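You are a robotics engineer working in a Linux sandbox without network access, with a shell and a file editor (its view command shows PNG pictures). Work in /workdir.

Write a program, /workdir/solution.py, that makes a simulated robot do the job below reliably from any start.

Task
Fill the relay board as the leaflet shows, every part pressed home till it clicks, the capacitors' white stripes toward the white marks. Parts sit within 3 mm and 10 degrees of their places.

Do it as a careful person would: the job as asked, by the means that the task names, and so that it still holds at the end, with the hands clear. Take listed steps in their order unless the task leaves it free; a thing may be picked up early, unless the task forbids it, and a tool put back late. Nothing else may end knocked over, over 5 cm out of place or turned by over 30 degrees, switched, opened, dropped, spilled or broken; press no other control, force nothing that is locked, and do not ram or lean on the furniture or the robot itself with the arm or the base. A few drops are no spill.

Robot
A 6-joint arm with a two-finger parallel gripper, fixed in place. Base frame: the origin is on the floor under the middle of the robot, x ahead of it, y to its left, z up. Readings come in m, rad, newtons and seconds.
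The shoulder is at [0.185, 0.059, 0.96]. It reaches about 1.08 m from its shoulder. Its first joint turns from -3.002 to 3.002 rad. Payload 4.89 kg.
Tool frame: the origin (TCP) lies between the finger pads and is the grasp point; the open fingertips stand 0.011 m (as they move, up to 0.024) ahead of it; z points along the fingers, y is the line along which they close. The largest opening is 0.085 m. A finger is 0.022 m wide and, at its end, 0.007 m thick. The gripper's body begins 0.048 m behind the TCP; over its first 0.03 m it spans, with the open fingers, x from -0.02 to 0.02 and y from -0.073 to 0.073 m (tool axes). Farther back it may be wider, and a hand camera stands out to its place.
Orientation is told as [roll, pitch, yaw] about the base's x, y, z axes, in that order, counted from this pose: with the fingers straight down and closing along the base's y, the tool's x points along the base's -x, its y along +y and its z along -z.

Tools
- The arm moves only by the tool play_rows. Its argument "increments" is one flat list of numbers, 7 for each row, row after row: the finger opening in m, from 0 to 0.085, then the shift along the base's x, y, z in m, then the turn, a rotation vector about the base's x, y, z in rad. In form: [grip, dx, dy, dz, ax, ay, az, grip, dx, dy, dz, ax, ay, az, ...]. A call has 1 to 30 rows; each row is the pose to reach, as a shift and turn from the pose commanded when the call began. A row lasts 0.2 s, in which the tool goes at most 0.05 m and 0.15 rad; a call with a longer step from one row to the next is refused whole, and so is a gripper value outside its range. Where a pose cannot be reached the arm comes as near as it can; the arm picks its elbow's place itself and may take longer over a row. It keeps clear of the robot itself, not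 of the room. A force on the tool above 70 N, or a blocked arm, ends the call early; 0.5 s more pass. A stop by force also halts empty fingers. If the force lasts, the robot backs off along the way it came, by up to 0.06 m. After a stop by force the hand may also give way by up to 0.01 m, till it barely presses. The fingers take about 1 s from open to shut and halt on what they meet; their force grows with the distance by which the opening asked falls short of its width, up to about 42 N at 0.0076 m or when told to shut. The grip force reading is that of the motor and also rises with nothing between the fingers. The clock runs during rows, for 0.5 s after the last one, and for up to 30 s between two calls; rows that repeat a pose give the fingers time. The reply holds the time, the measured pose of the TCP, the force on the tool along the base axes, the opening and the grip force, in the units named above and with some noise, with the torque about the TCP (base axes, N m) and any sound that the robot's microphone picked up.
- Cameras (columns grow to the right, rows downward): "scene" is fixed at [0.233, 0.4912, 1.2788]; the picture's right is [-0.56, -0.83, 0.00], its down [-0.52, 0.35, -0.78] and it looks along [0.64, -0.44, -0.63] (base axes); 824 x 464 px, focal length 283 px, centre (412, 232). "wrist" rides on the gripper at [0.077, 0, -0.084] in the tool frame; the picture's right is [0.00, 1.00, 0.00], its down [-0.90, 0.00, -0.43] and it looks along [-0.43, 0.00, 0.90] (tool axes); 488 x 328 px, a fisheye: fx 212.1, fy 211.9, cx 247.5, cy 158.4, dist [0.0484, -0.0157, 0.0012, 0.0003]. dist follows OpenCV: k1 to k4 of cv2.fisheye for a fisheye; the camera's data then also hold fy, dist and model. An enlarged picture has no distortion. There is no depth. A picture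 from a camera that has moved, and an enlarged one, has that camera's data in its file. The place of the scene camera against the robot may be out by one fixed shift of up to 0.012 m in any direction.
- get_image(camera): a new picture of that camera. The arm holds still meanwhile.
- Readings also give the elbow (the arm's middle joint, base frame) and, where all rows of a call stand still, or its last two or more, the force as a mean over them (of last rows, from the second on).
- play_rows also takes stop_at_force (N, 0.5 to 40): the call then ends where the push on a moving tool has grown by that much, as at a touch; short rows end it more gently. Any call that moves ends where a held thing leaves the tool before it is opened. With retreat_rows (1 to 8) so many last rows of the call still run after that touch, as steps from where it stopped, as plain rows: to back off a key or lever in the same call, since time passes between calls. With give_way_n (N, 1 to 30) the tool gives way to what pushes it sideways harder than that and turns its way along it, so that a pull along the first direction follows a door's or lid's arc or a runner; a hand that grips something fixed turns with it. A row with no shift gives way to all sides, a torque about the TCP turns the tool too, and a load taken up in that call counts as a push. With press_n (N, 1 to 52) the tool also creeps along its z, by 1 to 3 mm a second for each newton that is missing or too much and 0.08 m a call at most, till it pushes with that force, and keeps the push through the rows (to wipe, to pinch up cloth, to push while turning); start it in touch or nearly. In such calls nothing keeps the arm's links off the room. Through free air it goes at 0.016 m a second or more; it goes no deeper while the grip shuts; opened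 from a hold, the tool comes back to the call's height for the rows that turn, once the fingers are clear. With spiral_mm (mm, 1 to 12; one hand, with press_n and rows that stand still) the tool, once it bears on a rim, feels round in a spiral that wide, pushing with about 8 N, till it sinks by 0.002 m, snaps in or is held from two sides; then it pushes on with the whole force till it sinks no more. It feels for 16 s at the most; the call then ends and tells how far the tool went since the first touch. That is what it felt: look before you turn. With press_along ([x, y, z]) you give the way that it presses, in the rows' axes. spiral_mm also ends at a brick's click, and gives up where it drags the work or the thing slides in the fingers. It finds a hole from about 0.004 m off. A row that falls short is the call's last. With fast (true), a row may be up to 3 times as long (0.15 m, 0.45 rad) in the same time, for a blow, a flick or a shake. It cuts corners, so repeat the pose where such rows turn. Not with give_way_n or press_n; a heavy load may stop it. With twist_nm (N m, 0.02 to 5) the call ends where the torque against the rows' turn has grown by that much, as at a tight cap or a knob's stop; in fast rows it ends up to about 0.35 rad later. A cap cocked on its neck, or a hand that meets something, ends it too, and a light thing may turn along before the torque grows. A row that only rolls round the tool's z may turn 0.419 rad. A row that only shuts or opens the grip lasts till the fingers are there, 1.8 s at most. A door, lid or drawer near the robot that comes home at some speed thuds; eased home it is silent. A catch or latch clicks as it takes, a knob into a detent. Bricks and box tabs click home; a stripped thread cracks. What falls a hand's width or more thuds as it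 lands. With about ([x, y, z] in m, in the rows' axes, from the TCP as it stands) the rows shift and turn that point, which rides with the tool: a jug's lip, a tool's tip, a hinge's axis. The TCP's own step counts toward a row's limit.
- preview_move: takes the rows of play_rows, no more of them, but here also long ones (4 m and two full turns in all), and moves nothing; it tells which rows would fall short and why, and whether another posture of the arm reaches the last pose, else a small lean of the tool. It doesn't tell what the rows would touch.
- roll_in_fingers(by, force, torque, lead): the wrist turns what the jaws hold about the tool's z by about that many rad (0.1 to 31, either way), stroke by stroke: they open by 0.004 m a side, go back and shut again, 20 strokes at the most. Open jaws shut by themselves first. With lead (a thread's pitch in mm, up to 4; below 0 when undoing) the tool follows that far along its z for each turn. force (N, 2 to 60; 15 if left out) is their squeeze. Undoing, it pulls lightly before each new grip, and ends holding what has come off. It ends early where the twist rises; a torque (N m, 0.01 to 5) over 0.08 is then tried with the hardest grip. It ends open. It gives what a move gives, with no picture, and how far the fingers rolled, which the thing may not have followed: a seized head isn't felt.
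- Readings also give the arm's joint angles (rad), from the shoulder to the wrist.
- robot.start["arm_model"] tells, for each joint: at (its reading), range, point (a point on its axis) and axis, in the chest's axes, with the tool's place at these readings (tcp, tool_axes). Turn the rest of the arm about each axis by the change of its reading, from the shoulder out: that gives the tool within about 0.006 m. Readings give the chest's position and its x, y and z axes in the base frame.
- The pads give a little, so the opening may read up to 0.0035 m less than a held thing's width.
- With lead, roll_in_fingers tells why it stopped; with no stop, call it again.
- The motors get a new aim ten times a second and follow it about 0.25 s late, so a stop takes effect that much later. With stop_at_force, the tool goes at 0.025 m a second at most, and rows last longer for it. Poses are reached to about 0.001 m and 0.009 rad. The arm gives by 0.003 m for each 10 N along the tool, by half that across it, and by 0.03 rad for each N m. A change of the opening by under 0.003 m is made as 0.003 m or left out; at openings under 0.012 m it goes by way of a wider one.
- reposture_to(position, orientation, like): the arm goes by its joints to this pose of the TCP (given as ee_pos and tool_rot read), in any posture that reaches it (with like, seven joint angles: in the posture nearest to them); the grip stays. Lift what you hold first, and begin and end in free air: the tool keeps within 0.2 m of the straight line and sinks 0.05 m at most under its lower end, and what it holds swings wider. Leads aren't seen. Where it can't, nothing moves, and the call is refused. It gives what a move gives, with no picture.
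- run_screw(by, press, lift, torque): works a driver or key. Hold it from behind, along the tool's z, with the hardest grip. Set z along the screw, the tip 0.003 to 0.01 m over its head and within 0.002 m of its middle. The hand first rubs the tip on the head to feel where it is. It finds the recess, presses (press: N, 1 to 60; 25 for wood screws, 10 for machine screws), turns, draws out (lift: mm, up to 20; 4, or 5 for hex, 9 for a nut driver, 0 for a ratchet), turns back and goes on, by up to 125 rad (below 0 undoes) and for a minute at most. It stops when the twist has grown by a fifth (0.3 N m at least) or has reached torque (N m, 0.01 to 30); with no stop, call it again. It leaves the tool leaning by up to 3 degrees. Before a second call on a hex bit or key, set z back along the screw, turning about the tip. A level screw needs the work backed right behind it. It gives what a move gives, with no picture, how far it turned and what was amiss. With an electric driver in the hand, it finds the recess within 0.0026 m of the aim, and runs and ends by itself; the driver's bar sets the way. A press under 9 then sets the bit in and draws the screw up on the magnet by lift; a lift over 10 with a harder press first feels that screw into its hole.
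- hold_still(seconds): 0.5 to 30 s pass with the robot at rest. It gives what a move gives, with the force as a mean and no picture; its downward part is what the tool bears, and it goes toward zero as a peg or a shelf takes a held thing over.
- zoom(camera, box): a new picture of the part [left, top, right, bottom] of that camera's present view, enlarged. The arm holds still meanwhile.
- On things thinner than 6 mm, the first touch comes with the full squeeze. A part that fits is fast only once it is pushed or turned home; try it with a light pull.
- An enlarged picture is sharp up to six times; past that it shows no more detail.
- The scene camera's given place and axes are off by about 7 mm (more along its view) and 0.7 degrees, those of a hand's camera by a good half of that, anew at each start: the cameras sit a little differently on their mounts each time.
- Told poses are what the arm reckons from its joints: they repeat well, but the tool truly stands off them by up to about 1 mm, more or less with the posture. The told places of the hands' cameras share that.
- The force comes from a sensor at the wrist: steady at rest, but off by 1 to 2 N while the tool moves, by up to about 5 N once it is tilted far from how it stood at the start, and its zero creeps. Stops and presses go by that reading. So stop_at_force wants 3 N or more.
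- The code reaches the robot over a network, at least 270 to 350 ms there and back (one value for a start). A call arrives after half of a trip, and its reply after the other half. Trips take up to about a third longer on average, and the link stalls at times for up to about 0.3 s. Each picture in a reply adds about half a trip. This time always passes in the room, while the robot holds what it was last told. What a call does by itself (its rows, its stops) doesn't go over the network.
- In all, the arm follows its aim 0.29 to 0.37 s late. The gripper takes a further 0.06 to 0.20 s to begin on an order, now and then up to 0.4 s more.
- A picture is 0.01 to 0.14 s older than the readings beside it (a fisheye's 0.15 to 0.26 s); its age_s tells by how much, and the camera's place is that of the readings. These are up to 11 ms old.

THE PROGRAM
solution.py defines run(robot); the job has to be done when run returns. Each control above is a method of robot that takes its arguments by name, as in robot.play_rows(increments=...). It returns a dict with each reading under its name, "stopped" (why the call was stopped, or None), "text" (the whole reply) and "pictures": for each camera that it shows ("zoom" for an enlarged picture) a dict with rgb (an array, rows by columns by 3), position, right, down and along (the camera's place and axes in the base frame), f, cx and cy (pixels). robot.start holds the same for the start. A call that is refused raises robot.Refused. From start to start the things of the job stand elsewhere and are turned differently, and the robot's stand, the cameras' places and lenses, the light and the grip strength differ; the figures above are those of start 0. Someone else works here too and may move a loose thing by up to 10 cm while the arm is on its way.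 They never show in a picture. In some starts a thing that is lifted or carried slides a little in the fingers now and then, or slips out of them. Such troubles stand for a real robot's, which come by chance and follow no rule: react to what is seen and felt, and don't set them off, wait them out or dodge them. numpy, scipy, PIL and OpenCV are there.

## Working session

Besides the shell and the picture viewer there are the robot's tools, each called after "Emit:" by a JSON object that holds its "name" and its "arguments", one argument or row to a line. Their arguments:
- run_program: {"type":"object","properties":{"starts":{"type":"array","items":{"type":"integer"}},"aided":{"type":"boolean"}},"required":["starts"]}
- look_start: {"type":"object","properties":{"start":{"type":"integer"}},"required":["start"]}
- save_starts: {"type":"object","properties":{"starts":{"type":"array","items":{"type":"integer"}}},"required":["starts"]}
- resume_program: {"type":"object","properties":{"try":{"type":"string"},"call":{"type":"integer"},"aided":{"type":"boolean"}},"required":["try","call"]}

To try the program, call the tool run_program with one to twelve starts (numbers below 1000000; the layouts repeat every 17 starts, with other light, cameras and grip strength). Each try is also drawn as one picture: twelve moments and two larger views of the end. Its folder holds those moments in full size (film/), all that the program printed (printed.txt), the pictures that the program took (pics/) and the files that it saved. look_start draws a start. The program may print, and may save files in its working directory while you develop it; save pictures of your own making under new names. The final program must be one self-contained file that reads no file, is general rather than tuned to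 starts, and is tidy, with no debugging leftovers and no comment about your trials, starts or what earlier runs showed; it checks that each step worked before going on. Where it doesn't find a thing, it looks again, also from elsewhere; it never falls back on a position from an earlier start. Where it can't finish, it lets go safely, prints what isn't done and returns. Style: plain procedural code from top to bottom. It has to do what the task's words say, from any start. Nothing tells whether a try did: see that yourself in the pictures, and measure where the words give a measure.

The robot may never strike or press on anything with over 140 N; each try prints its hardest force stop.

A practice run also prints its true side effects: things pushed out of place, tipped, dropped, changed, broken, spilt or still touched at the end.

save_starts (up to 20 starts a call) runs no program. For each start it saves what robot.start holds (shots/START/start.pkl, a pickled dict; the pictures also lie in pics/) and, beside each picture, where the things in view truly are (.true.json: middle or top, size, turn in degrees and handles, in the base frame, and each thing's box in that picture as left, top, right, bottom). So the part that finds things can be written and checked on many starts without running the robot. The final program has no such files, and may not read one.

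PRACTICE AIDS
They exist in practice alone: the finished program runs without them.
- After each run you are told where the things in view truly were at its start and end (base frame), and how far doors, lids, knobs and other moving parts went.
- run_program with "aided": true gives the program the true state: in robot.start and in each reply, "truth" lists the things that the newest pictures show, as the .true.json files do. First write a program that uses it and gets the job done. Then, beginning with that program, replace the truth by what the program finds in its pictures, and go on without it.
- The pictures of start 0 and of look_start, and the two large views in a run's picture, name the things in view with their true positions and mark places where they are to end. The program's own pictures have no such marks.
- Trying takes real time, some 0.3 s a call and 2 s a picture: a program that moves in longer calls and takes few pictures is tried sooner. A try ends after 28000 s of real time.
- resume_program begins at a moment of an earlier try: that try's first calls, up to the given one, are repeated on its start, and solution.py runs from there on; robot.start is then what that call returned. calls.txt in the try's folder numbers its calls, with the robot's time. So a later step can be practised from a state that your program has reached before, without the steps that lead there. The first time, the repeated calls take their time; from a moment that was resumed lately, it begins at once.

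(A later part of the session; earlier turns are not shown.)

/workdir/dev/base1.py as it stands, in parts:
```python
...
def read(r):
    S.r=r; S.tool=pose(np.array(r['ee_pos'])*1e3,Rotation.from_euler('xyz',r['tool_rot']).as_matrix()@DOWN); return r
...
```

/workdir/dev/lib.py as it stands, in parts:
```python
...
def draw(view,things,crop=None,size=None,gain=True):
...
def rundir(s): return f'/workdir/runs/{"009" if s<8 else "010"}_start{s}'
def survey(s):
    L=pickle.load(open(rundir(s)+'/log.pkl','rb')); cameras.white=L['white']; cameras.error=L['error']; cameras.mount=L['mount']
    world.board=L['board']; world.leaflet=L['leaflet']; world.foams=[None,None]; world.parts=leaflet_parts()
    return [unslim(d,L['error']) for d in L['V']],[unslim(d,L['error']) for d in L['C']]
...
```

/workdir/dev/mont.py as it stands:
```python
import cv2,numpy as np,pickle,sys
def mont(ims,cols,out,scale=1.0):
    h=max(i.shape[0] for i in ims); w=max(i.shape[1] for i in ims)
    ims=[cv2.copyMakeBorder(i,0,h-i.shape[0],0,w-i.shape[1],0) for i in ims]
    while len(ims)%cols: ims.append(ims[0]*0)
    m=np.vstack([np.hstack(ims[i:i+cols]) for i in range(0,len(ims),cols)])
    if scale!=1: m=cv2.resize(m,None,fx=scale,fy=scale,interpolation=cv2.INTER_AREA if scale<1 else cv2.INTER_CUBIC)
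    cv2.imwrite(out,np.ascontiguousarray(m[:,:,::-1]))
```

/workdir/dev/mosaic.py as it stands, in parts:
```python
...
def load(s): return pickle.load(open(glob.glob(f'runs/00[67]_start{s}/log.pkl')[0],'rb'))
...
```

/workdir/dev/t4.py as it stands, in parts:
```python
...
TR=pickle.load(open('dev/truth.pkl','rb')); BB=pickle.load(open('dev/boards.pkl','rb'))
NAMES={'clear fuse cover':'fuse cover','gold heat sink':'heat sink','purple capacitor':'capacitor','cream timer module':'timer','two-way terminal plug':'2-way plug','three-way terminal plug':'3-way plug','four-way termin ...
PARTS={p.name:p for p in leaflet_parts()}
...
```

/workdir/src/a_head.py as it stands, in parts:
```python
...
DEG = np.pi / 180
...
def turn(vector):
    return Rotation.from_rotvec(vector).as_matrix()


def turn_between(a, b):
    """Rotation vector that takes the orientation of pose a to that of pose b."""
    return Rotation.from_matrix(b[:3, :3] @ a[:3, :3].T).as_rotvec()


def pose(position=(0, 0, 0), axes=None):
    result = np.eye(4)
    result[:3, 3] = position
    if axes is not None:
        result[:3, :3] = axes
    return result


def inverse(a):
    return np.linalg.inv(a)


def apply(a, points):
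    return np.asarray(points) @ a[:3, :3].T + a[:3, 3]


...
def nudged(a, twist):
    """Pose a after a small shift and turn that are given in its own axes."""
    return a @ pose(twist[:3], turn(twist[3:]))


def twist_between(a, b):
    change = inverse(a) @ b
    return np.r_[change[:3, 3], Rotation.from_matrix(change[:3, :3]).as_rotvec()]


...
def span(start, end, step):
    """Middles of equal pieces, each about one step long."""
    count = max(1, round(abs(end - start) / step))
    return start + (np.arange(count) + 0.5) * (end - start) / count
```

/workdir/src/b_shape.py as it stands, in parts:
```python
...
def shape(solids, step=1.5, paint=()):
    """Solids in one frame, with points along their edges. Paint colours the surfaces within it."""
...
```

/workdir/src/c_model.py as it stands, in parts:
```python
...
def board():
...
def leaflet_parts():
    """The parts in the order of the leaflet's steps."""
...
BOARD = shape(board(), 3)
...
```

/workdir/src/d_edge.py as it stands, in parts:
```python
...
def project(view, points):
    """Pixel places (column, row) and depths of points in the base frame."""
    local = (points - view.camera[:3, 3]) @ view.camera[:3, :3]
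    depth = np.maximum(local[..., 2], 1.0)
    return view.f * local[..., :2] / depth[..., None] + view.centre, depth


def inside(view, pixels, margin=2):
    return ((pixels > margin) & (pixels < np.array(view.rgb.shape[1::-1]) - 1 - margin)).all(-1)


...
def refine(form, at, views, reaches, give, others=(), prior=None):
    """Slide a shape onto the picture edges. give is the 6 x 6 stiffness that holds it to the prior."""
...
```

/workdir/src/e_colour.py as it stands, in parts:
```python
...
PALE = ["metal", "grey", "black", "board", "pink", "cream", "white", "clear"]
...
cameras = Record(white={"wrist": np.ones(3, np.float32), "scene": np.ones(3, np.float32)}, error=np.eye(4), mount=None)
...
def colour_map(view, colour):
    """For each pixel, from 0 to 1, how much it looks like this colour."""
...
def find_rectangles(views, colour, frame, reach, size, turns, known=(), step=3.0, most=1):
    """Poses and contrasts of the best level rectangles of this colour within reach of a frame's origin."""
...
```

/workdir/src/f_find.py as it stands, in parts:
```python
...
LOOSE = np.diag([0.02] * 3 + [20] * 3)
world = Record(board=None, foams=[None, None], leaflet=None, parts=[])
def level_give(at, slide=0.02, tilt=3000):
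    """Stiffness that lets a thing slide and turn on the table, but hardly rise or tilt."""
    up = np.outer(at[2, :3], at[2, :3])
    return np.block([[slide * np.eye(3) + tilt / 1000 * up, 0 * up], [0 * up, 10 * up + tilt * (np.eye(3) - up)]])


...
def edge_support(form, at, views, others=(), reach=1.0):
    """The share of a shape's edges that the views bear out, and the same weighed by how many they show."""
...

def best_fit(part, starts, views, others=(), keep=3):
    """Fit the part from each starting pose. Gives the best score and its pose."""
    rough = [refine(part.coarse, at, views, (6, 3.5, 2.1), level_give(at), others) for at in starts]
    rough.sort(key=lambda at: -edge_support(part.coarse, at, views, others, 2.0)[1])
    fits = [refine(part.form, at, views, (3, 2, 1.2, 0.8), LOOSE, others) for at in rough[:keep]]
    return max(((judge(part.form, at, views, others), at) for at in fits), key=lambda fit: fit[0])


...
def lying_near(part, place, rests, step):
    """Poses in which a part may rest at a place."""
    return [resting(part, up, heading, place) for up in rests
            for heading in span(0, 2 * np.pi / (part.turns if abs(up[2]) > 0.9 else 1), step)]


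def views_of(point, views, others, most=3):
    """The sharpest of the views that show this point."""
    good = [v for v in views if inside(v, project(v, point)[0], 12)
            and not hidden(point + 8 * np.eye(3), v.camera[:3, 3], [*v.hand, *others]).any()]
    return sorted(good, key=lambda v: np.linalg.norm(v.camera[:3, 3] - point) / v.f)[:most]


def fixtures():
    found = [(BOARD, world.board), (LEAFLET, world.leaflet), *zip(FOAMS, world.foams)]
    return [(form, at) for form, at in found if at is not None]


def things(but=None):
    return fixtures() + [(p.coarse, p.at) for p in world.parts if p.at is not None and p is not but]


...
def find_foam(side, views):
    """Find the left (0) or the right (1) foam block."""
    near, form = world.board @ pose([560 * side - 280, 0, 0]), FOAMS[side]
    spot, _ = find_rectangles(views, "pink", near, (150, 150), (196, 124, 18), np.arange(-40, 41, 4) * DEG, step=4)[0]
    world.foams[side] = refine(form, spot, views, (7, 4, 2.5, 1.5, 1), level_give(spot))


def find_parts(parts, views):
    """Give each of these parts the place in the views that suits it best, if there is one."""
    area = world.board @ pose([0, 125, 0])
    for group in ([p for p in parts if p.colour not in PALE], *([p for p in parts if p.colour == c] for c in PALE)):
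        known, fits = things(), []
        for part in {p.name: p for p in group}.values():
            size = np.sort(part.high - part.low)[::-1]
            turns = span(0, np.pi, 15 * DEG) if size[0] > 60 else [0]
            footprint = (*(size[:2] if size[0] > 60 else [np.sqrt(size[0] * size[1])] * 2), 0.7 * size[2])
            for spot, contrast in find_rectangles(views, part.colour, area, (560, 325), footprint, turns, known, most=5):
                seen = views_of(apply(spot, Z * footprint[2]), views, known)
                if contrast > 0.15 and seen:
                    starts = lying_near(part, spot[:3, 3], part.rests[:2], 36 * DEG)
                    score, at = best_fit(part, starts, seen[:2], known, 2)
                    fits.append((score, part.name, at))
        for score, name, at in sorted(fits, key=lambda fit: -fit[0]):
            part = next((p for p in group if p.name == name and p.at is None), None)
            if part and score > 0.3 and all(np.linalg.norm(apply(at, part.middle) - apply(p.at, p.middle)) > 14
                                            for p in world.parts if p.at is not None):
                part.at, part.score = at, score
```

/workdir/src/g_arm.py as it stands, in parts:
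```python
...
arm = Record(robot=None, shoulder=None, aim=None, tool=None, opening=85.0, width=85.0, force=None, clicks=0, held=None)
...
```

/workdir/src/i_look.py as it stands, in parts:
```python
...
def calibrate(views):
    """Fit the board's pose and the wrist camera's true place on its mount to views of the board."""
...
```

```bash
cd /workdir && cat > dev/t9.py <<'E'
from lib import *
import re
for s in range(17):
    V,C=survey(s)
    rows=[np.array(re.findall(r'-?\d+\.?\d*',l),float) for l in open(rundir(s)+'/printed.txt') if l.startswith('[') and l.count('[')==2]
    rows=[r for r in rows if len(r)==12]
    k=np.array([1,1,1,1e-3,1e-3,1e-3]); b0=world.board
    for v,r in zip(C,rows):
        aim=v.tool@inverse(nudged(np.eye(4),r[6:]*k)); t=nudged(aim,r[:6]*k); v.told=t@cameras.mount
    calibrate(C); calibrate(C); out=[]
    for v in C:
        v.camera=v.told@cameras.error
        at=refine(BOARD,world.board,[v],(2,1,0.7,0.5),np.diag([0.02]*3+[1e8]*3)); out.append(twist_between(world.board,at)[:3])
    f=lambda b:(b[:3,3]-[0,30,740]+25)%50-25
    r=lambda b:turn_between(pose(axes=turn(-Z*np.pi/2)),b)*1e3
    print(s,f(b0),r(b0),'|',f(world.board),r(world.board), np.sqrt((np.array(out)**2).mean(0)))
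E
python dev/t9.py
```

```text
0 [ 0.47 -0.84 -0.  ] [-0.98 -0.78 -2.12] | [ 0.24  0.09 -0.14] [-0.14 -1.36 -0.49] [0.08 0.09 0.11]
1 [ 0.37 -1.25 -0.34] [-1.35 -0.41 -0.44] | [-0.27 -0.2  -0.65] [-0.24  0.84 -1.99] [0.1  0.06 0.12]
2 [-0.27  0.14 -0.3 ] [ 0.39  0.4  -0.88] | [-0.72 -0.26 -0.25] [ 0.88  0.9  -0.82] [0.21 0.14 0.31]
3 [ 0.34 -0.56 -0.39] [-1.15 -2.12  1.38] | [ 0.72  0.01 -0.44] [-0.05 -1.63  0.6 ] [0.15 0.19 0.21]
4 [-0.22  0.67 -0.31] [1.69 0.58 1.09] | [-0.05 -0.06 -0.53] [1.17 0.36 0.5 ] [0.13 0.16 0.17]
5 [-0.28 -1.58  0.56] [-1.97 -0.35 -2.04] | [ 0.18 -0.23  0.06] [-0.21  0.1  -3.62] [0.13 0.3  0.15]
6 [ 0.21  0.17 -0.29] [-0.89 -1.7   0.6 ] | [ 0.3  -0.33 -0.32] [-0.6  -0.38 -0.55] [0.11 0.1  0.22]
7 [ 0.31  0.99 -0.21] [-0.24 -0.04  0.39] | [-0.2   0.54 -0.72] [ 0.11 -0.12  3.4 ] [0.11 0.14 0.08]
8 [-0.24  1.13  0.27] [ 0.57 -1.61  2.5 ] | [ 0.12  1.02 -0.02] [ 0.99 -0.39  3.62] [0.17 0.18 0.25]
9 [-0.02  2.25 -0.02] [ 0.7   1.67 -4.73] | [-0.71  1.32 -0.24] [ 0.04  5.63 -3.56] [0.38 0.44 0.42]
10 [-0.3  -0.58 -0.06] [ 0.35 -0.52  0.57] | [ 0.11  0.23 -0.37] [0.18 0.16 0.36] [0.14 0.07 0.12]
11 [ 0.58 -0.65  0.11] [ 0.66 -1.1   1.68] | [ 0.17 -0.19 -0.57] [-0.48 -0.06  1.08] [0.12 0.11 0.17]
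12 [ 0.01 -0.14  0.01] [0.76 1.62 0.38] | [-0.    0.16 -0.22] [0.02 0.3  1.29] [0.11 0.05 0.1 ]
13 [-0.67 -0.54  0.11] [ 0.84 -0.8  -1.22] | [-0.16 -0.37 -0.12] [-0.19 -0.54 -1.31] [0.12 0.12 0.12]
14 [ 0.16 -0.63  0.17] [-0.63  1.09 -0.2 ] | [ 0.12  0.24 -0.28] [0.82 0.22 0.33] [0.11 0.08 0.09]
15 [-0.58 -0.39  0.07] [-0.69  0.01 -0.56] | [ 0.19 -0.34 -0.56] [-0.09  0.24 -0.06] [0.12 0.1  0.2 ]
16 [-0.49  1.57  1.15] [2.09 1.69 1.15] | [-0.12  0.08  0.53] [-0.24  1.08 -1.75] [0.1  0.21 0.14]
```

```bash
cd /workdir
cat > dev/t10.py <<'E'
from lib import *
V,C=survey(9)
mont([draw(v,[(BOARD,world.board)]) for v in C],3,'v/a.png')
E
python dev/t10.py; cat dev/mont.py
```

```text
import cv2,numpy as np,pickle,sys
def mont(ims,cols,out,scale=1.0):
    h=max(i.shape[0] for i in ims); w=max(i.shape[1] for i in ims)
    ims=[cv2.copyMakeBorder(i,0,h-i.shape[0],0,w-i.shape[1],0) for i in ims]
    while len(ims)%cols: ims.append(ims[0]*0)
    m=np.vstack([np.hstack(ims[i:i+cols]) for i in range(0,len(ims),cols)])
    if scale!=1: m=cv2.resize(m,None,fx=scale,fy=scale,interpolation=cv2.INTER_AREA if scale<1 else cv2.INTER_CUBIC)
    cv2.imwrite(out,np.ascontiguousarray(m[:,:,::-1]))
```

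View /workdir/v/a.png

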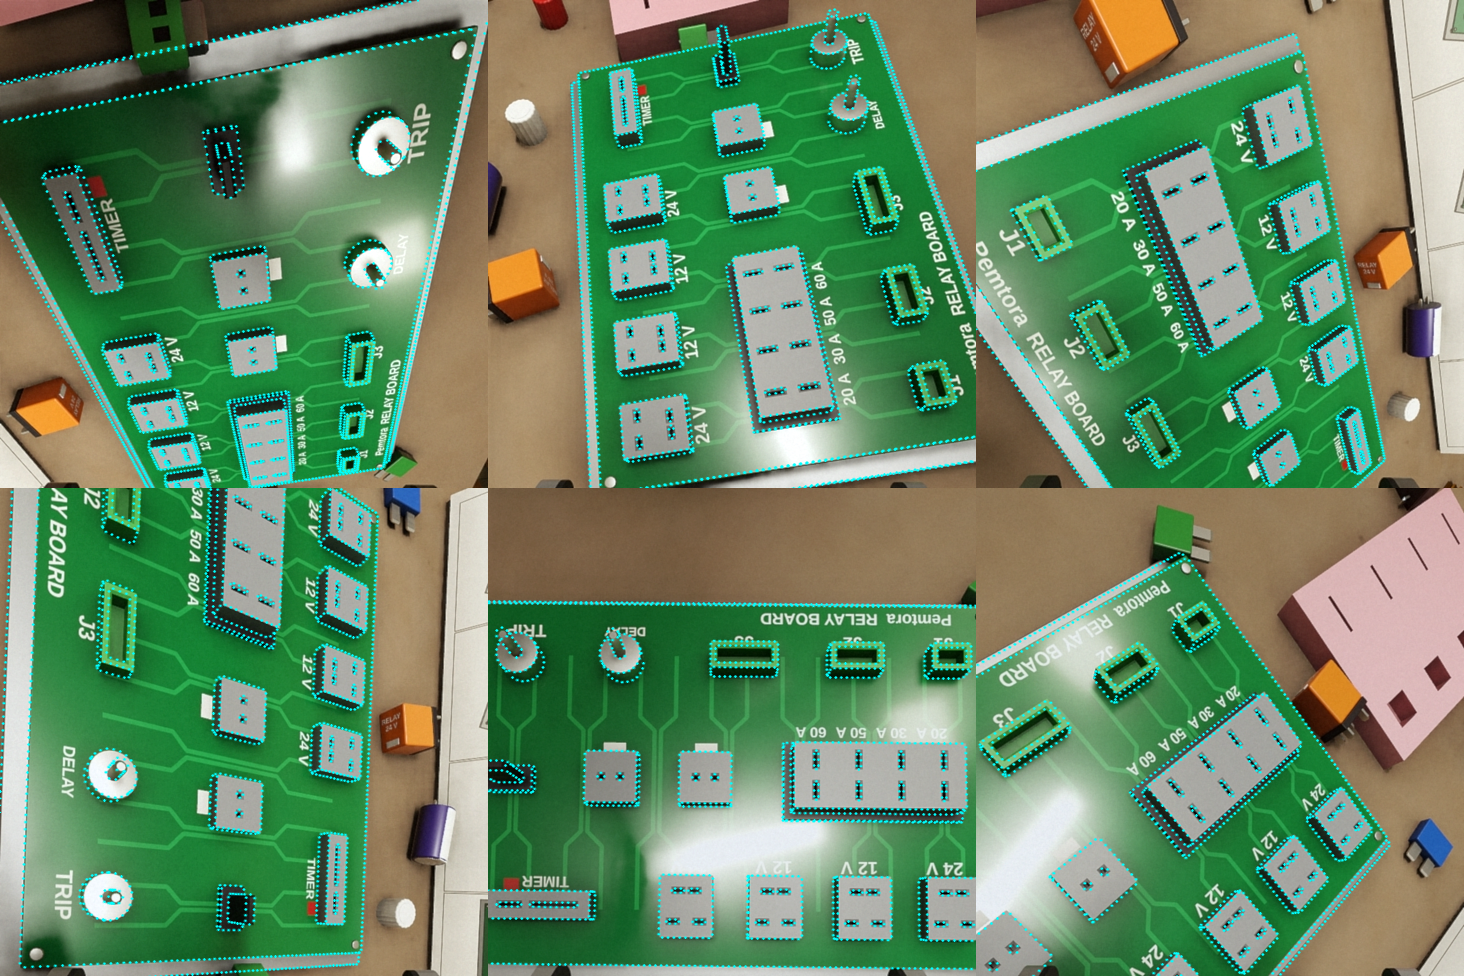

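```bash
cd /workdir && export OMP_NUM_THREADS=1 OPENBLAS_NUM_THREADS=1 && cat > dev/t10.py <<'E'
from lib import *
socks={}
for p in leaflet_parts(): socks[tuple(p.socket[:2,3])]=p.name
res={k:[] for k in socks}
for s in range(17):
    V,C=survey(s)
    for v in C:
        at=refine(BOARD,world.board,[v],(2,1,0.7,0.5),LOOSE); v.camera=world.board@inverse(at)@v.camera
    for k in socks:
        so=[x for x in BOARD.solids[2:] if np.all(x.low[:2]<np.array(k)+12) and np.all(x.high[:2]>np.array(k)-12) ]
        f=shape(so,1.0); at=refine(f,world.board,C,(1.5,1,0.7,0.5),np.diag([0.02]*3+[1e9]*3)); res[k].append(twist_between(world.board,at)[:3])
for k in socks: print(k,socks[k],np.mean(res[k],0),np.std(res[k],0))
E
python dev/t10.py > v/o1.txt &
cat > dev/t7.py <<'E'
from t4 import *
out={}
for s in map(int,sys.argv[1:]):
    t0=time.time(); V,C=survey(s); b=world.board
    find_foam(0,V); find_foam(1,V); t1=time.time(); find_parts(world.parts,V+C)
    r=inverse(b)@world.leaflet; msg=[]
    T=[(NAMES.get(t['name'],t['name']),np.array(t['centre'])*1e3,t) for t in TR[s]]
    for p in world.parts:
        if p.at is None: msg.append(f'MISSING {p.name}'); continue
        c=apply(p.at,p.form.middle); d=[np.linalg.norm(c-q) for n,q,t in T if n==p.name]
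        if not d: msg.append(f'({p.name} {p.score:.2f})')
        elif min(d)>6 or p.score<.6: msg.append(f'{p.name} off {min(d):.0f} sc {p.score:.2f}')
    print(s,r[:2,3].round(),f'{t1-t0:.0f}s {time.time()-t1:.0f}s','; '.join(msg),flush=True)
    pickle.dump((world.board,world.leaflet,world.foams,[p.at for p in world.parts]),open(f'dev/world{s}.pkl','wb'))
E
timeout 500 python dev/t7.py 0 1 2 3 4 5 6 7 8; wait; cat v/o1.txt
```

```text
0 [ -1. 188.] 3s 25s orange relay off 5 sc 0.32; green fuse off 14 sc 1.04; blue fuse off 6 sc 1.53; heat sink off 2 sc 0.45; (red knob 1.10); (white knob 1.04); 3-way plug off 13 sc 0.96
1 [ 20. 177.] 2s 24s orange relay off 9 sc 0.79; orange relay off 11 sc 0.74; fuse cover off 8 sc 1.19; capacitor off 8 sc 1.35; capacitor off 33 sc 1.19; (white knob 0.99); 2-way plug off 6 sc 0.42
2 [ 44. 180.] 3s 28s blue relay off 13 sc 0.52; red fuse off 11 sc 0.94; fuse cover off 5 sc 0.54; (red knob 1.61); (white knob 0.99); 2-way plug off 5 sc 0.42
3 [ 18. 180.] 2s 35s fuse cover off 5 sc 0.59; heat sink off 2 sc 0.59; capacitor off 20 sc 0.91; MISSING capacitor; (red knob 1.73); (white knob 0.81); 3-way plug off 11 sc 1.24
4 [  0. 188.] 3s 34s orange relay off 12 sc 0.80; yellow fuse off 9 sc 1.47; red fuse off 7 sc 1.43; MISSING fuse cover; capacitor off 8 sc 0.86; (red knob 1.65); (white knob 1.00); 3-way plug off 14 sc 1.29
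5 [ -0. 188.] 3s 34s blue relay off 9 sc 0.73; yellow fuse off 17 sc 1.12; capacitor off 7 sc 1.02; timer off 8 sc 0.50; (red knob 1.80); (white knob 1.52); 2-way plug off 10 sc 1.25
6 [  0. 180.] 3s 37s fuse cover off 10 sc 0.88; capacitor off 15 sc 1.36; white knob off 10 sc 1.55
7 [  0. 189.] 3s 37s orange relay off 10 sc 0.64; red fuse off 12 sc 0.68; blue fuse off 15 sc 1.55; heat sink off 12 sc 0.77; capacitor off 31 sc 1.22; (red knob 1.61); (white knob 0.84)
8 [  1. 188.] 3s 34s fuse cover off 14 sc 1.11; heat sink off 2 sc 0.47; capacitor off 16 sc 0.86; timer off 6 sc 0.46; (red knob 1.68); (white knob 1.04); 4-way plug off 17 sc 1.22
(np.float64(-117.0), np.float64(68.0)) orange relay [ 0.03 -0.07  0.09] [0.01 0.02 0.02]
(np.float64(-71.0), np.float64(68.0)) blue relay [-0.01 -0.07  0.04] [0.01 0.01 0.03]
(np.float64(-25.0), np.float64(68.0)) blue relay [ 0.01 -0.09  0.07] [0.01 0.02 0.04]
(np.float64(21.0), np.float64(68.0)) orange relay [ 0.01 -0.05  0.05] [0.01 0.01 0.03]
(np.float64(-110.7), np.float64(0.0)) yellow fuse [0.03 0.04 0.1 ] [0.02 0.01 0.07]
(np.float64(-88.9), np.float64(0.0)) green fuse [0.02 0.04 0.09] [0.02 0.01 0.07]
(np.float64(-67.1), np.float64(0.0)) red fuse [0.   0.04 0.08] [0.02 0.01 0.07]
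(np.float64(-45.3), np.float64(0.0)) blue fuse [0.   0.04 0.08] [0.02 0.01 0.07]
(np.float64(-78.0), np.float64(0.0)) fuse cover [0.   0.04 0.05] [0.02 0.01 0.06]
(np.float64(117.0), np.float64(0.0)) heat sink [-0.06  0.04  0.05] [0.02 0.03 0.07]
(np.float64(12.0), np.float64(0.0)) capacitor [0.05 0.   0.06] [0.01 0.01 0.04]
(np.float64(62.0), np.float64(0.0)) capacitor [-0.01  0.03  0.03] [0.01 0.02 0.02]
(np.float64(98.0), np.float64(68.0)) timer [-0.03 -0.02  0.05] [0.02 0.01 0.05]
(np.float64(58.0), np.float64(-66.0)) red knob [ 0.02 -0.05 -0.09] [0.02 0.03 0.03]
(np.float64(113.0), np.float64(-66.0)) white knob [-0.05 -0.07 -0.11] [0.02 0.04 0.05]
(np.float64(-118.0), np.float64(-66.0)) 2-way plug [0.01 0.02 0.08] [0.01 0.03 0.09]
(np.float64(-68.0), np.float64(-66.0)) 3-way plug [ 0.01  0.   -0.05] [0.02 0.02 0.03]
(np.float64(-8.0), np.float64(-66.0)) 4-way plug [-0.01  0.02  0.01] [0.02 0.02 0.03]
```

```bash
cd /workdir && cat > dev/t11.py <<'E'
from t4 import *
s=int(sys.argv[1]); V,C=survey(s); world.board,world.leaflet,world.foams,ats=pickle.load(open(f'dev/world{s}.pkl','rb'))
for p,a in zip(world.parts,ats): p.at=a
mont([draw(v,things()[1:] if len(sys.argv)>2 else []) for v in V],4,'v/a.png',0.9)
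E
python dev/t11.py 3
```

```text
(no output)
```

View /workdir/v/a.png

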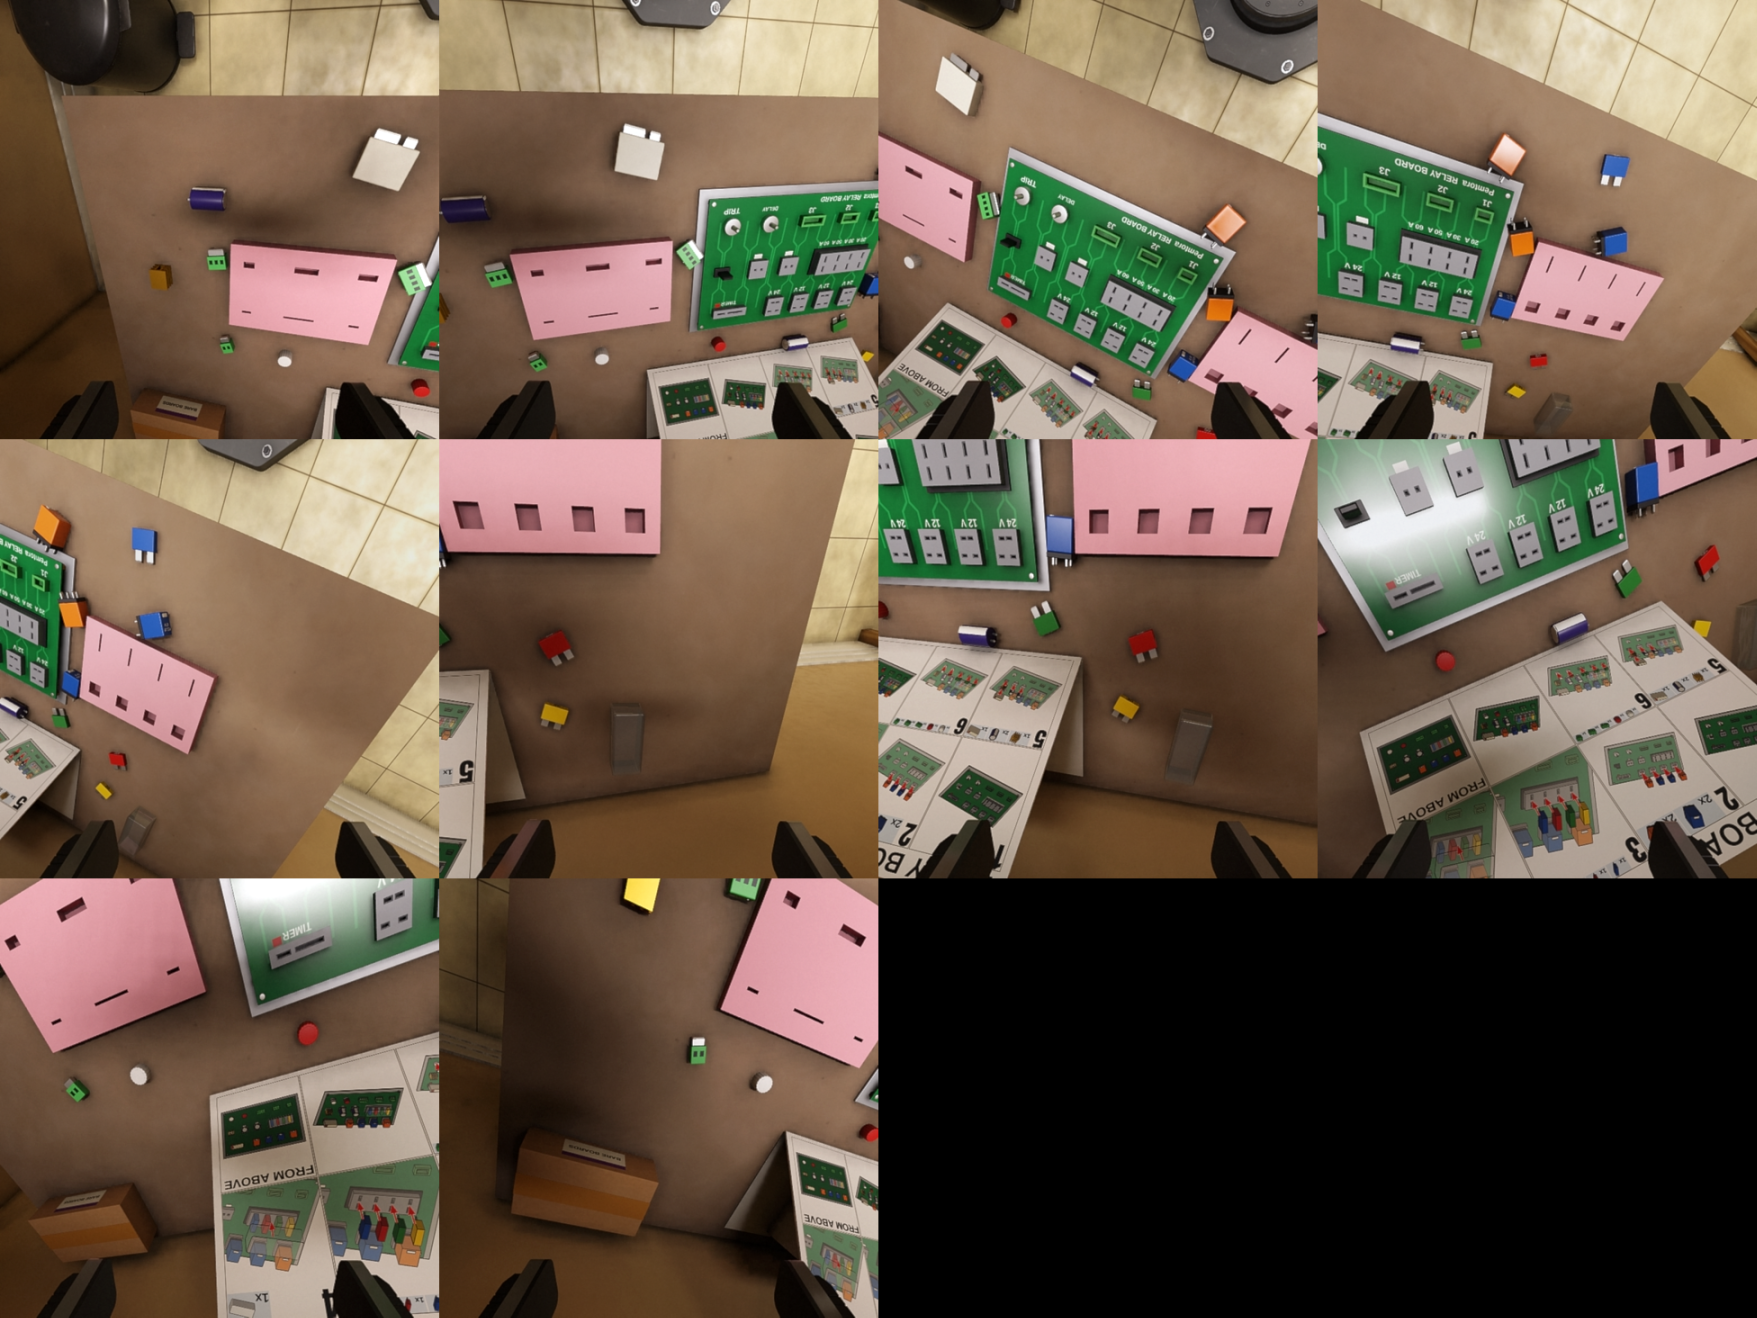

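```bash
cd /workdir && export OMP_NUM_THREADS=1 OPENBLAS_NUM_THREADS=1 && python - <<'E'
import re
s=open('src/f_find.py').read()
s=s.replace('''def best_fit(part, starts, views, others=(), keep=3):
    """Fit the part from each starting pose. Gives the best score and its pose."""
    rough = [refine(part.coarse, at, views, (6, 3.5, 2.1), level_give(at), others) for at in starts]
    rough.sort(key=lambda at: -edge_support(part.coarse, at, views, others, 2.0)[1])
    fits = [refine(part.form, at, views, (3, 2, 1.2, 0.8), LOOSE, others) for at in rough[:keep]]
''','''def best_fit(part, starts, views, others=(), keep=3, close=True):
    """Fit the part from each starting pose. Gives the best score and its pose."""
    rough = [refine(part.coarse, at, views, (6, 3.5, 2.1), level_give(at), others) for at in starts]
    rough.sort(key=lambda at: -edge_support(part.coarse, at, views, others, 2.0)[1])
    fits = [refine(part.form if close else part.coarse, at, views, (3, 2, 1.2, 0.8),
                   LOOSE if close else level_give(at, 0.02, 300), others) for at in rough[:keep]]
''')
s=s.replace("score, at = best_fit(part, starts, seen[:2], known, 2)","score, at = best_fit(part, starts, seen, known, 3, close=False)")
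open('src/f_find.py','w').write(s)
E
sed -i 's/find_parts(world.parts,V+C)/find_parts(world.parts,V)/' dev/t7.py
(timeout 570 python dev/t7.py 9 10 11 12 13 14 15 16 > v/o1.txt &  timeout 570 python dev/t7.py 0 1 2 3 4 5 6 7 8; wait; cat v/o1.txt)
```

```text
0 [ -1. 188.] 2s 29s orange relay off 11 sc 0.65; orange relay off 3 sc 0.38; green fuse off 13 sc 0.72; MISSING fuse cover; heat sink off 2 sc 0.36; (red knob 0.82); (white knob 0.97)
1 [ 20. 177.] 2s 24s orange relay off 8 sc 0.76; (white knob 1.03)
2 [ 44. 180.] 2s 26s blue relay off 11 sc 0.60; fuse cover off 2 sc 0.45; (red knob 1.48); (white knob 1.05)
3 [ 18. 180.] 2s 22s MISSING orange relay; fuse cover off 1 sc 0.56; heat sink off 2 sc 0.58; capacitor off 15 sc 0.44; (red knob 1.42); (white knob 0.91)
4 [  0. 188.] 2s 22s orange relay off 12 sc 0.71; orange relay off 9 sc 0.45; MISSING fuse cover; timer off 8 sc 0.88; (red knob 1.39); (white knob 0.99)
5 [ -0. 188.] 2s 25s blue relay off 6 sc 0.53; capacitor off 6 sc 0.98; capacitor off 7 sc 0.88; (red knob 1.64); (white knob 1.20)
6 [  0. 180.] 2s 25s orange relay off 12 sc 0.73
7 [  0. 189.] 2s 27s orange relay off 11 sc 0.54; heat sink off 1 sc 0.54; capacitor off 7 sc 0.73; timer off 8 sc 0.85; (red knob 1.36); (white knob 0.89)
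8 [  1. 188.] 2s 26s heat sink off 3 sc 0.52; (red knob 1.61); (white knob 1.02)
9 [ -1. 188.] 2s 29s heat sink off 5 sc 0.46; capacitor off 7 sc 0.82; capacitor off 2 sc 0.40; (red knob 0.90); (white knob 1.14); 2-way plug off 5 sc 0.45
10 [ 22. 177.] 2s 27s MISSING capacitor; (red knob 1.52); (white knob 0.97)
11 [ -0. 188.] 2s 22s capacitor off 6 sc 0.39; (red knob 1.48); (white knob 1.10)
12 [  0. 188.] 2s 25s orange relay off 14 sc 0.77; heat sink off 4 sc 0.48; capacitor off 7 sc 0.93; (red knob 1.56); (white knob 0.94)
13 [ -1. 188.] 2s 26s orange relay off 10 sc 0.41; yellow fuse off 7 sc 0.75; heat sink off 2 sc 0.52; (red knob 1.50); (white knob 0.74)
14 [  0. 188.] 2s 25s blue relay off 10 sc 0.67; (red knob 1.58); (white knob 1.16)
15 [  0. 188.] 2s 24s blue relay off 13 sc 0.75; orange relay off 7 sc 0.76; (red knob 1.56); (white knob 0.95)
16 [ -0. 188.] 2s 25s orange relay off 11 sc 0.82; (red knob 1.68); (white knob 0.97)
```

```bash
cd /workdir && cat > dev/t8.py <<'E'
from t4 import *
ims=[]
for a in sys.argv[1:]:
    s,name=a.split(':'); s=int(s); name=name.replace('_',' ')
    V,C=survey(s); world.board,world.leaflet,world.foams,ats=pickle.load(open(f'dev/world{s}.pkl','rb'))
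    for p,a in zip(world.parts,ats): p.at=a
    T=[np.array(t['centre'])*1e3 for t in TR[s] if NAMES.get(t['name'],t['name'])==name]
    c=max(T,key=lambda q:min([np.linalg.norm(q-apply(p.at,p.form.middle)) for p in world.parts if p.name==name and p.at is not None]+[999]))
    W=views_of(c,V,fixtures()); n=len(W); W=(W+[v for v in V if inside(v,project(v,c)[0],3)]*3)[:3]
    for v in W:
        im=draw(v,[(p.coarse,p.at) for p in world.parts if p.at is not None],crop=(c,45),size=170); cv2.putText(im,f'{s} n={n}',(2,14),0,.5,(255,255,255)); ims.append(im)
mont(ims,9,'v/a.png')
E
python dev/t8.py 0:orange_relay 0:green_fuse 0:fuse_cover 2:blue_relay 3:orange_relay 3:capacitor 4:orange_relay 4:fuse_cover 6:orange_relay 10:capacitor 12:orange_relay 14:blue_relay 15:blue_relay 9:heat_sink 11:capacitor
```

```text
(no output)
```

View /workdir/v/a.png

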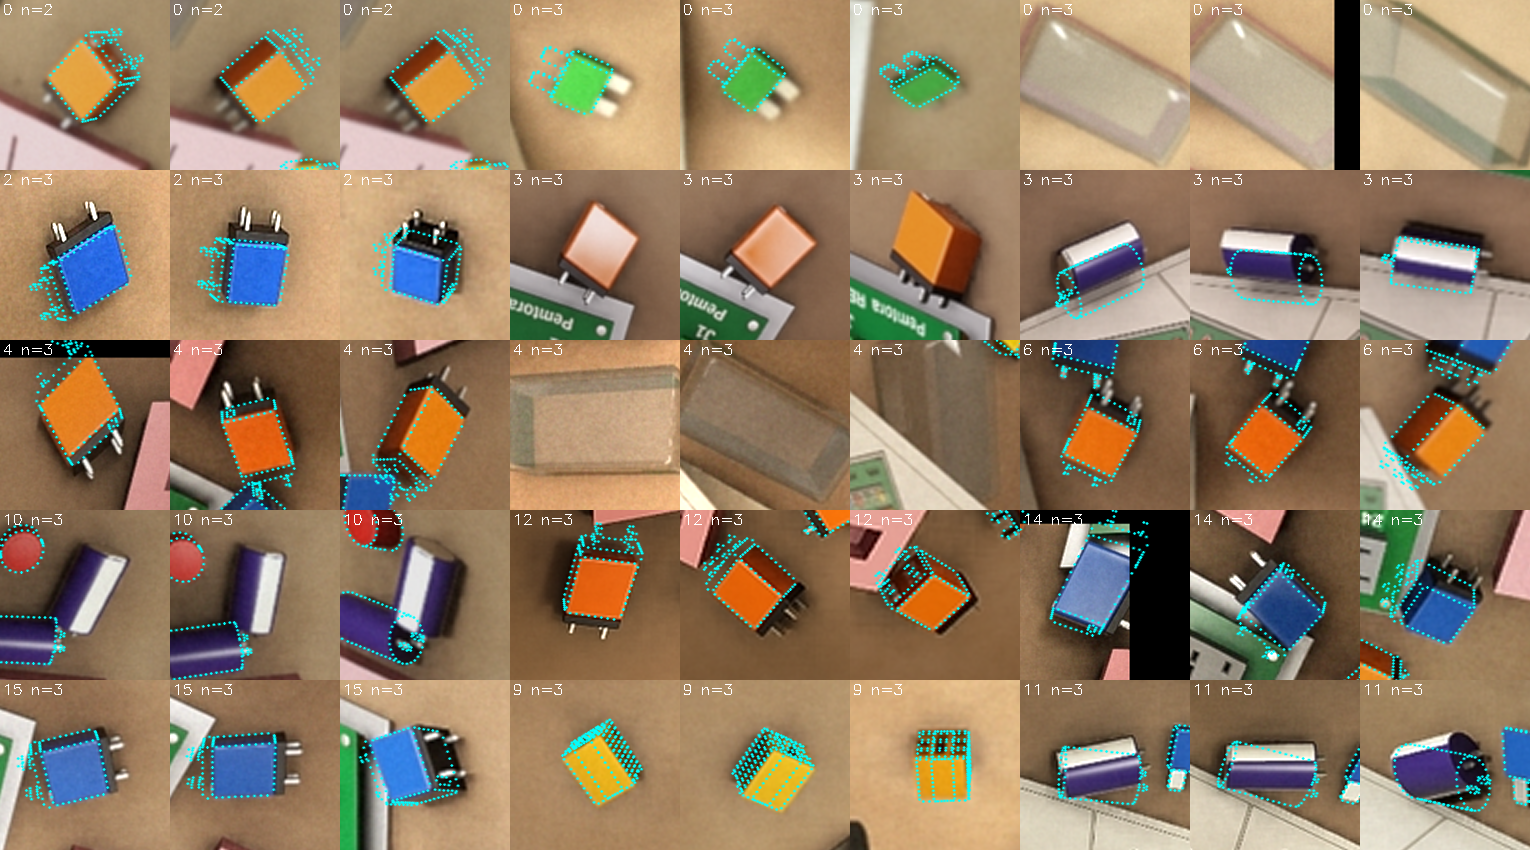

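```bash
cd /workdir && cat > dev/t10.py <<'E'
from t4 import *
ims=[]
for s in (0,4,2,3,8,12):
    V,C=survey(s); c=[np.array(t['centre'])*1e3 for t in TR[s] if 'cover' in t['name']][0]
    for v in views_of(c,V,[])[:2]:
        colour_map(v,'table'); S=v.maps['saturation']; u=project(v,c)[0].astype(int)
        ims.append(cv2.resize(v.rgb,(244,244),interpolation=cv2.INTER_AREA)); g=np.clip(S*500,0,255).astype(np.uint8); ims.append(cv2.resize(np.dstack([g]*3),(244,244),interpolation=cv2.INTER_AREA))
        print(s,S[u[1]-3:u[1]+3,u[0]-3:u[0]+3].mean().round(2),np.median(S[max(0,u[1]-90):u[1]+90,max(0,u[0]-90):u[0]+90]).round(2),end=' | ')
mont(ims,6,'v/a.png')
E
python dev/t10.py
```

```text
0 0.16 0.26 | 0 0.16 0.27 | 4 0.17 0.26 | 4 0.16 0.29 | 2 0.13 0.26 | 2 0.15 0.26 | 3 0.2 0.32 | 3 0.2 0.31 | 8 0.13 0.29 | 8 0.14 0.27 | 12 0.15 0.27 | 12 0.15 0.29 | 
```

View /workdir/v/a.png

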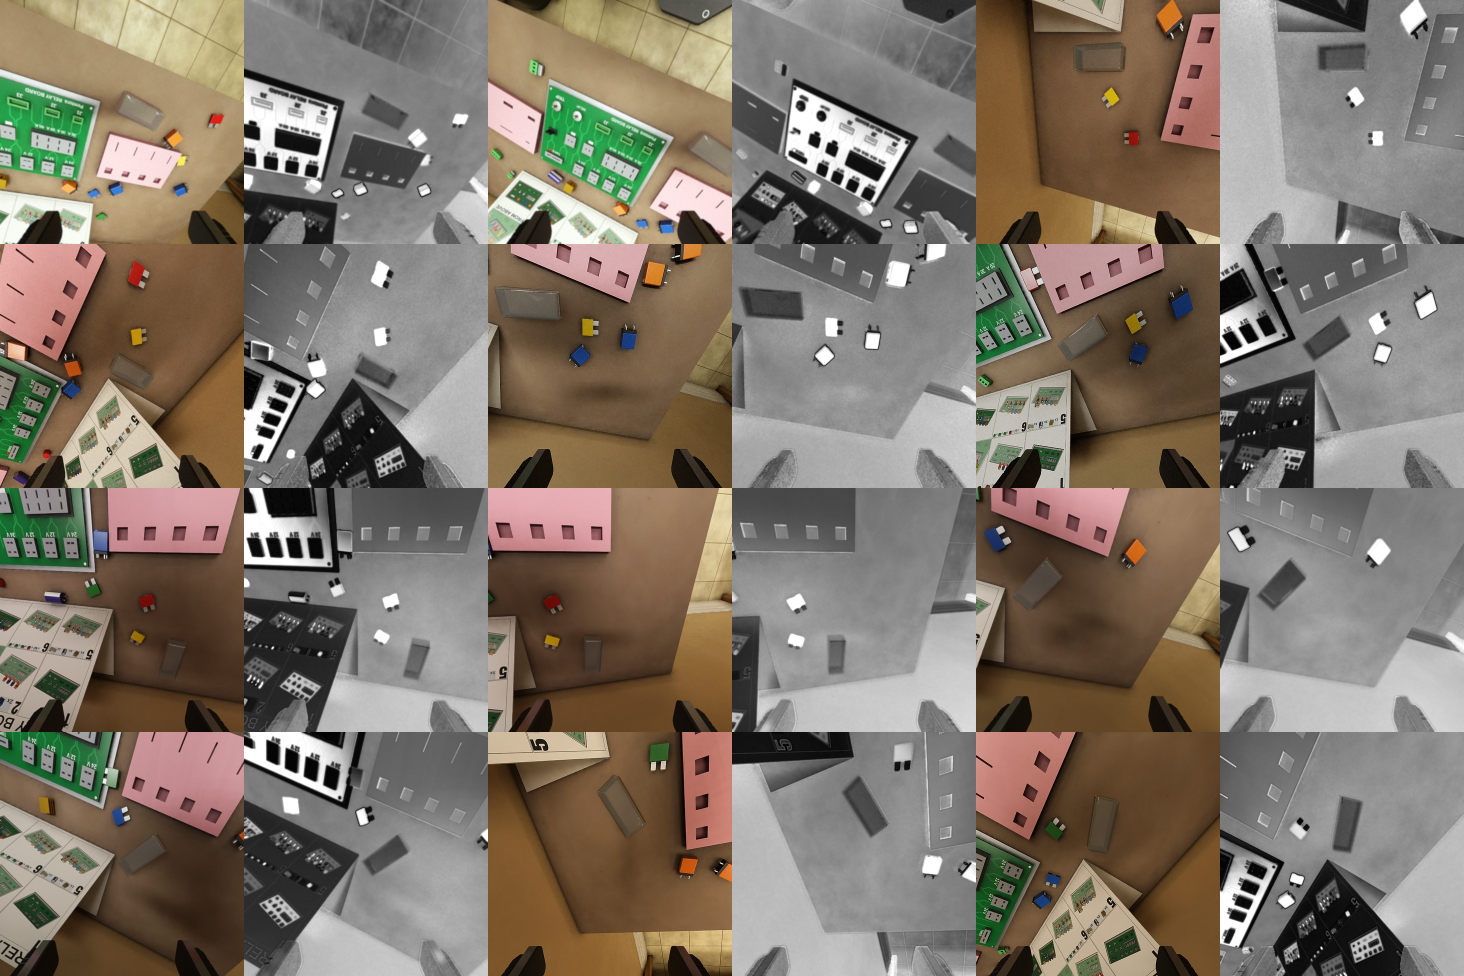

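```bash
cd /workdir && export OMP_NUM_THREADS=1 OPENBLAS_NUM_THREADS=1 && cat > dev/t10.py <<'E'
from t4 import *
for s in (0,4,2):
    V,C=survey(s); world.board,world.leaflet,world.foams,ats=pickle.load(open(f'dev/world{s}.pkl','rb'))
    for p,a in zip(world.parts,ats): p.at=a if p.colour not in PALE else None
    c=[np.array(t['centre'])*1e3 for t in TR[s] if 'cover' in t['name']][0]; part=PARTS['fuse cover']; known=things()
    for spot,con in find_rectangles(V,'clear',world.board@pose([0,125,0]),(560,325),(95,41,26),span(0,np.pi,15*DEG),known,most=5):
        seen=views_of(apply(spot,Z*26),V,known); 
        if not seen: print(s,spot[:2,3]-c[:2],con,'unseen'); continue
        sc,at=best_fit(part,lying_near(part,spot[:3,3],part.rests,36*DEG),seen,known,3,False)
        print(s,spot[:2,3]-c[:2],con,len(seen),sc,at[:3,3]-c,edge_support(part.form,at,seen,known))
E
python dev/t10.py
```

```text
0 [3.48 0.9 ] 0.6971125 3 0.2526002721314777 [  5.06  -0.63 -18.55] (np.float64(0.21365523325212016), np.float64(-0.3056925340170514))
0 [ 239.16 -620.6 ] 0.44714966 3 -0.2054961227059765 [ 243.8  -620.27  -17.12] (np.float64(0.08843882569260968), np.float64(-0.5445145122886105))
0 [ 209.14 -632.54] 0.44337133 3 -0.30023552218203575 [ 204.55 -631.75  -17.36] (np.float64(0.08846958624878945), np.float64(-0.511897084505606))
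0 [ -2.59 -32.09] 0.38838106 3 0.06654452478044792 [ -4.22 -34.72 -20.34] (np.float64(0.2983371082542866), np.float64(-0.1803004225576563))
0 [ 6.55 33.9 ] 0.3692298 2 0.12383274478094686 [  4.98  29.77 -19.54] (np.float64(0.3038977757408099), np.float64(-0.17149763065202125))
4 [4.   1.41] 0.6323267 3 0.14270792982809938 [  1.66  -1.88 -19.41] (np.float64(0.1571177272031202), np.float64(-0.38719510205752455))
4 [-220.24 -694.83] 0.4163835 3 0.027516726098875788 [-216.34 -692.4   -17.77] (np.float64(0.21081913922828047), np.float64(-0.29717281118788264))
4 [-28.99  -1.63] 0.37512052 3 0.09566916998856906 [-30.72  -0.93 -18.47] (np.float64(0.2791041104460327), np.float64(-0.20513914052015897))
4 [-211.27 -664.82] 0.3639487 3 -0.18453225132971007 [-208.27 -663.18  -19.09] (np.float64(0.11274258344315702), np.float64(-0.429016944141676))
4 [37.    4.45] 0.35822776 3 -0.20293331216287458 [ 37.09   3.24 -17.17] (np.float64(0.1274655143789243), np.float64(-0.4983351833672508))
2 [1.43 0.52] 0.65380406 3 0.4680757193405205 [  1.85  -0.69 -18.22] (np.float64(0.25359222803260717), np.float64(-0.2532732517879433))
2 [ -83.14 -644.4 ] 0.51530236 3 -0.0037759679719698847 [ -77.14 -646.12  -18.54] (np.float64(0.1426740148835174), np.float64(-0.34417496504037504))
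2 [ -53.15 -653.43] 0.43030238 3 0.18044131596490035 [ -49.89 -653.53  -20.1 ] (np.float64(0.2641274278783121), np.float64(-0.19980546112254968))
2 [ 10.4  -29.48] 0.37184995 3 -0.13461001819643065 [  9.89 -33.59 -18.77] (np.float64(0.12566766382151826), np.float64(-0.4501700908568768))
2 [-7.55 30.53] 0.37143183 3 0.09730342853002316 [ -6.61  28.62 -18.76] (np.float64(0.235418575278509), np.float64(-0.2641592688567185))
```

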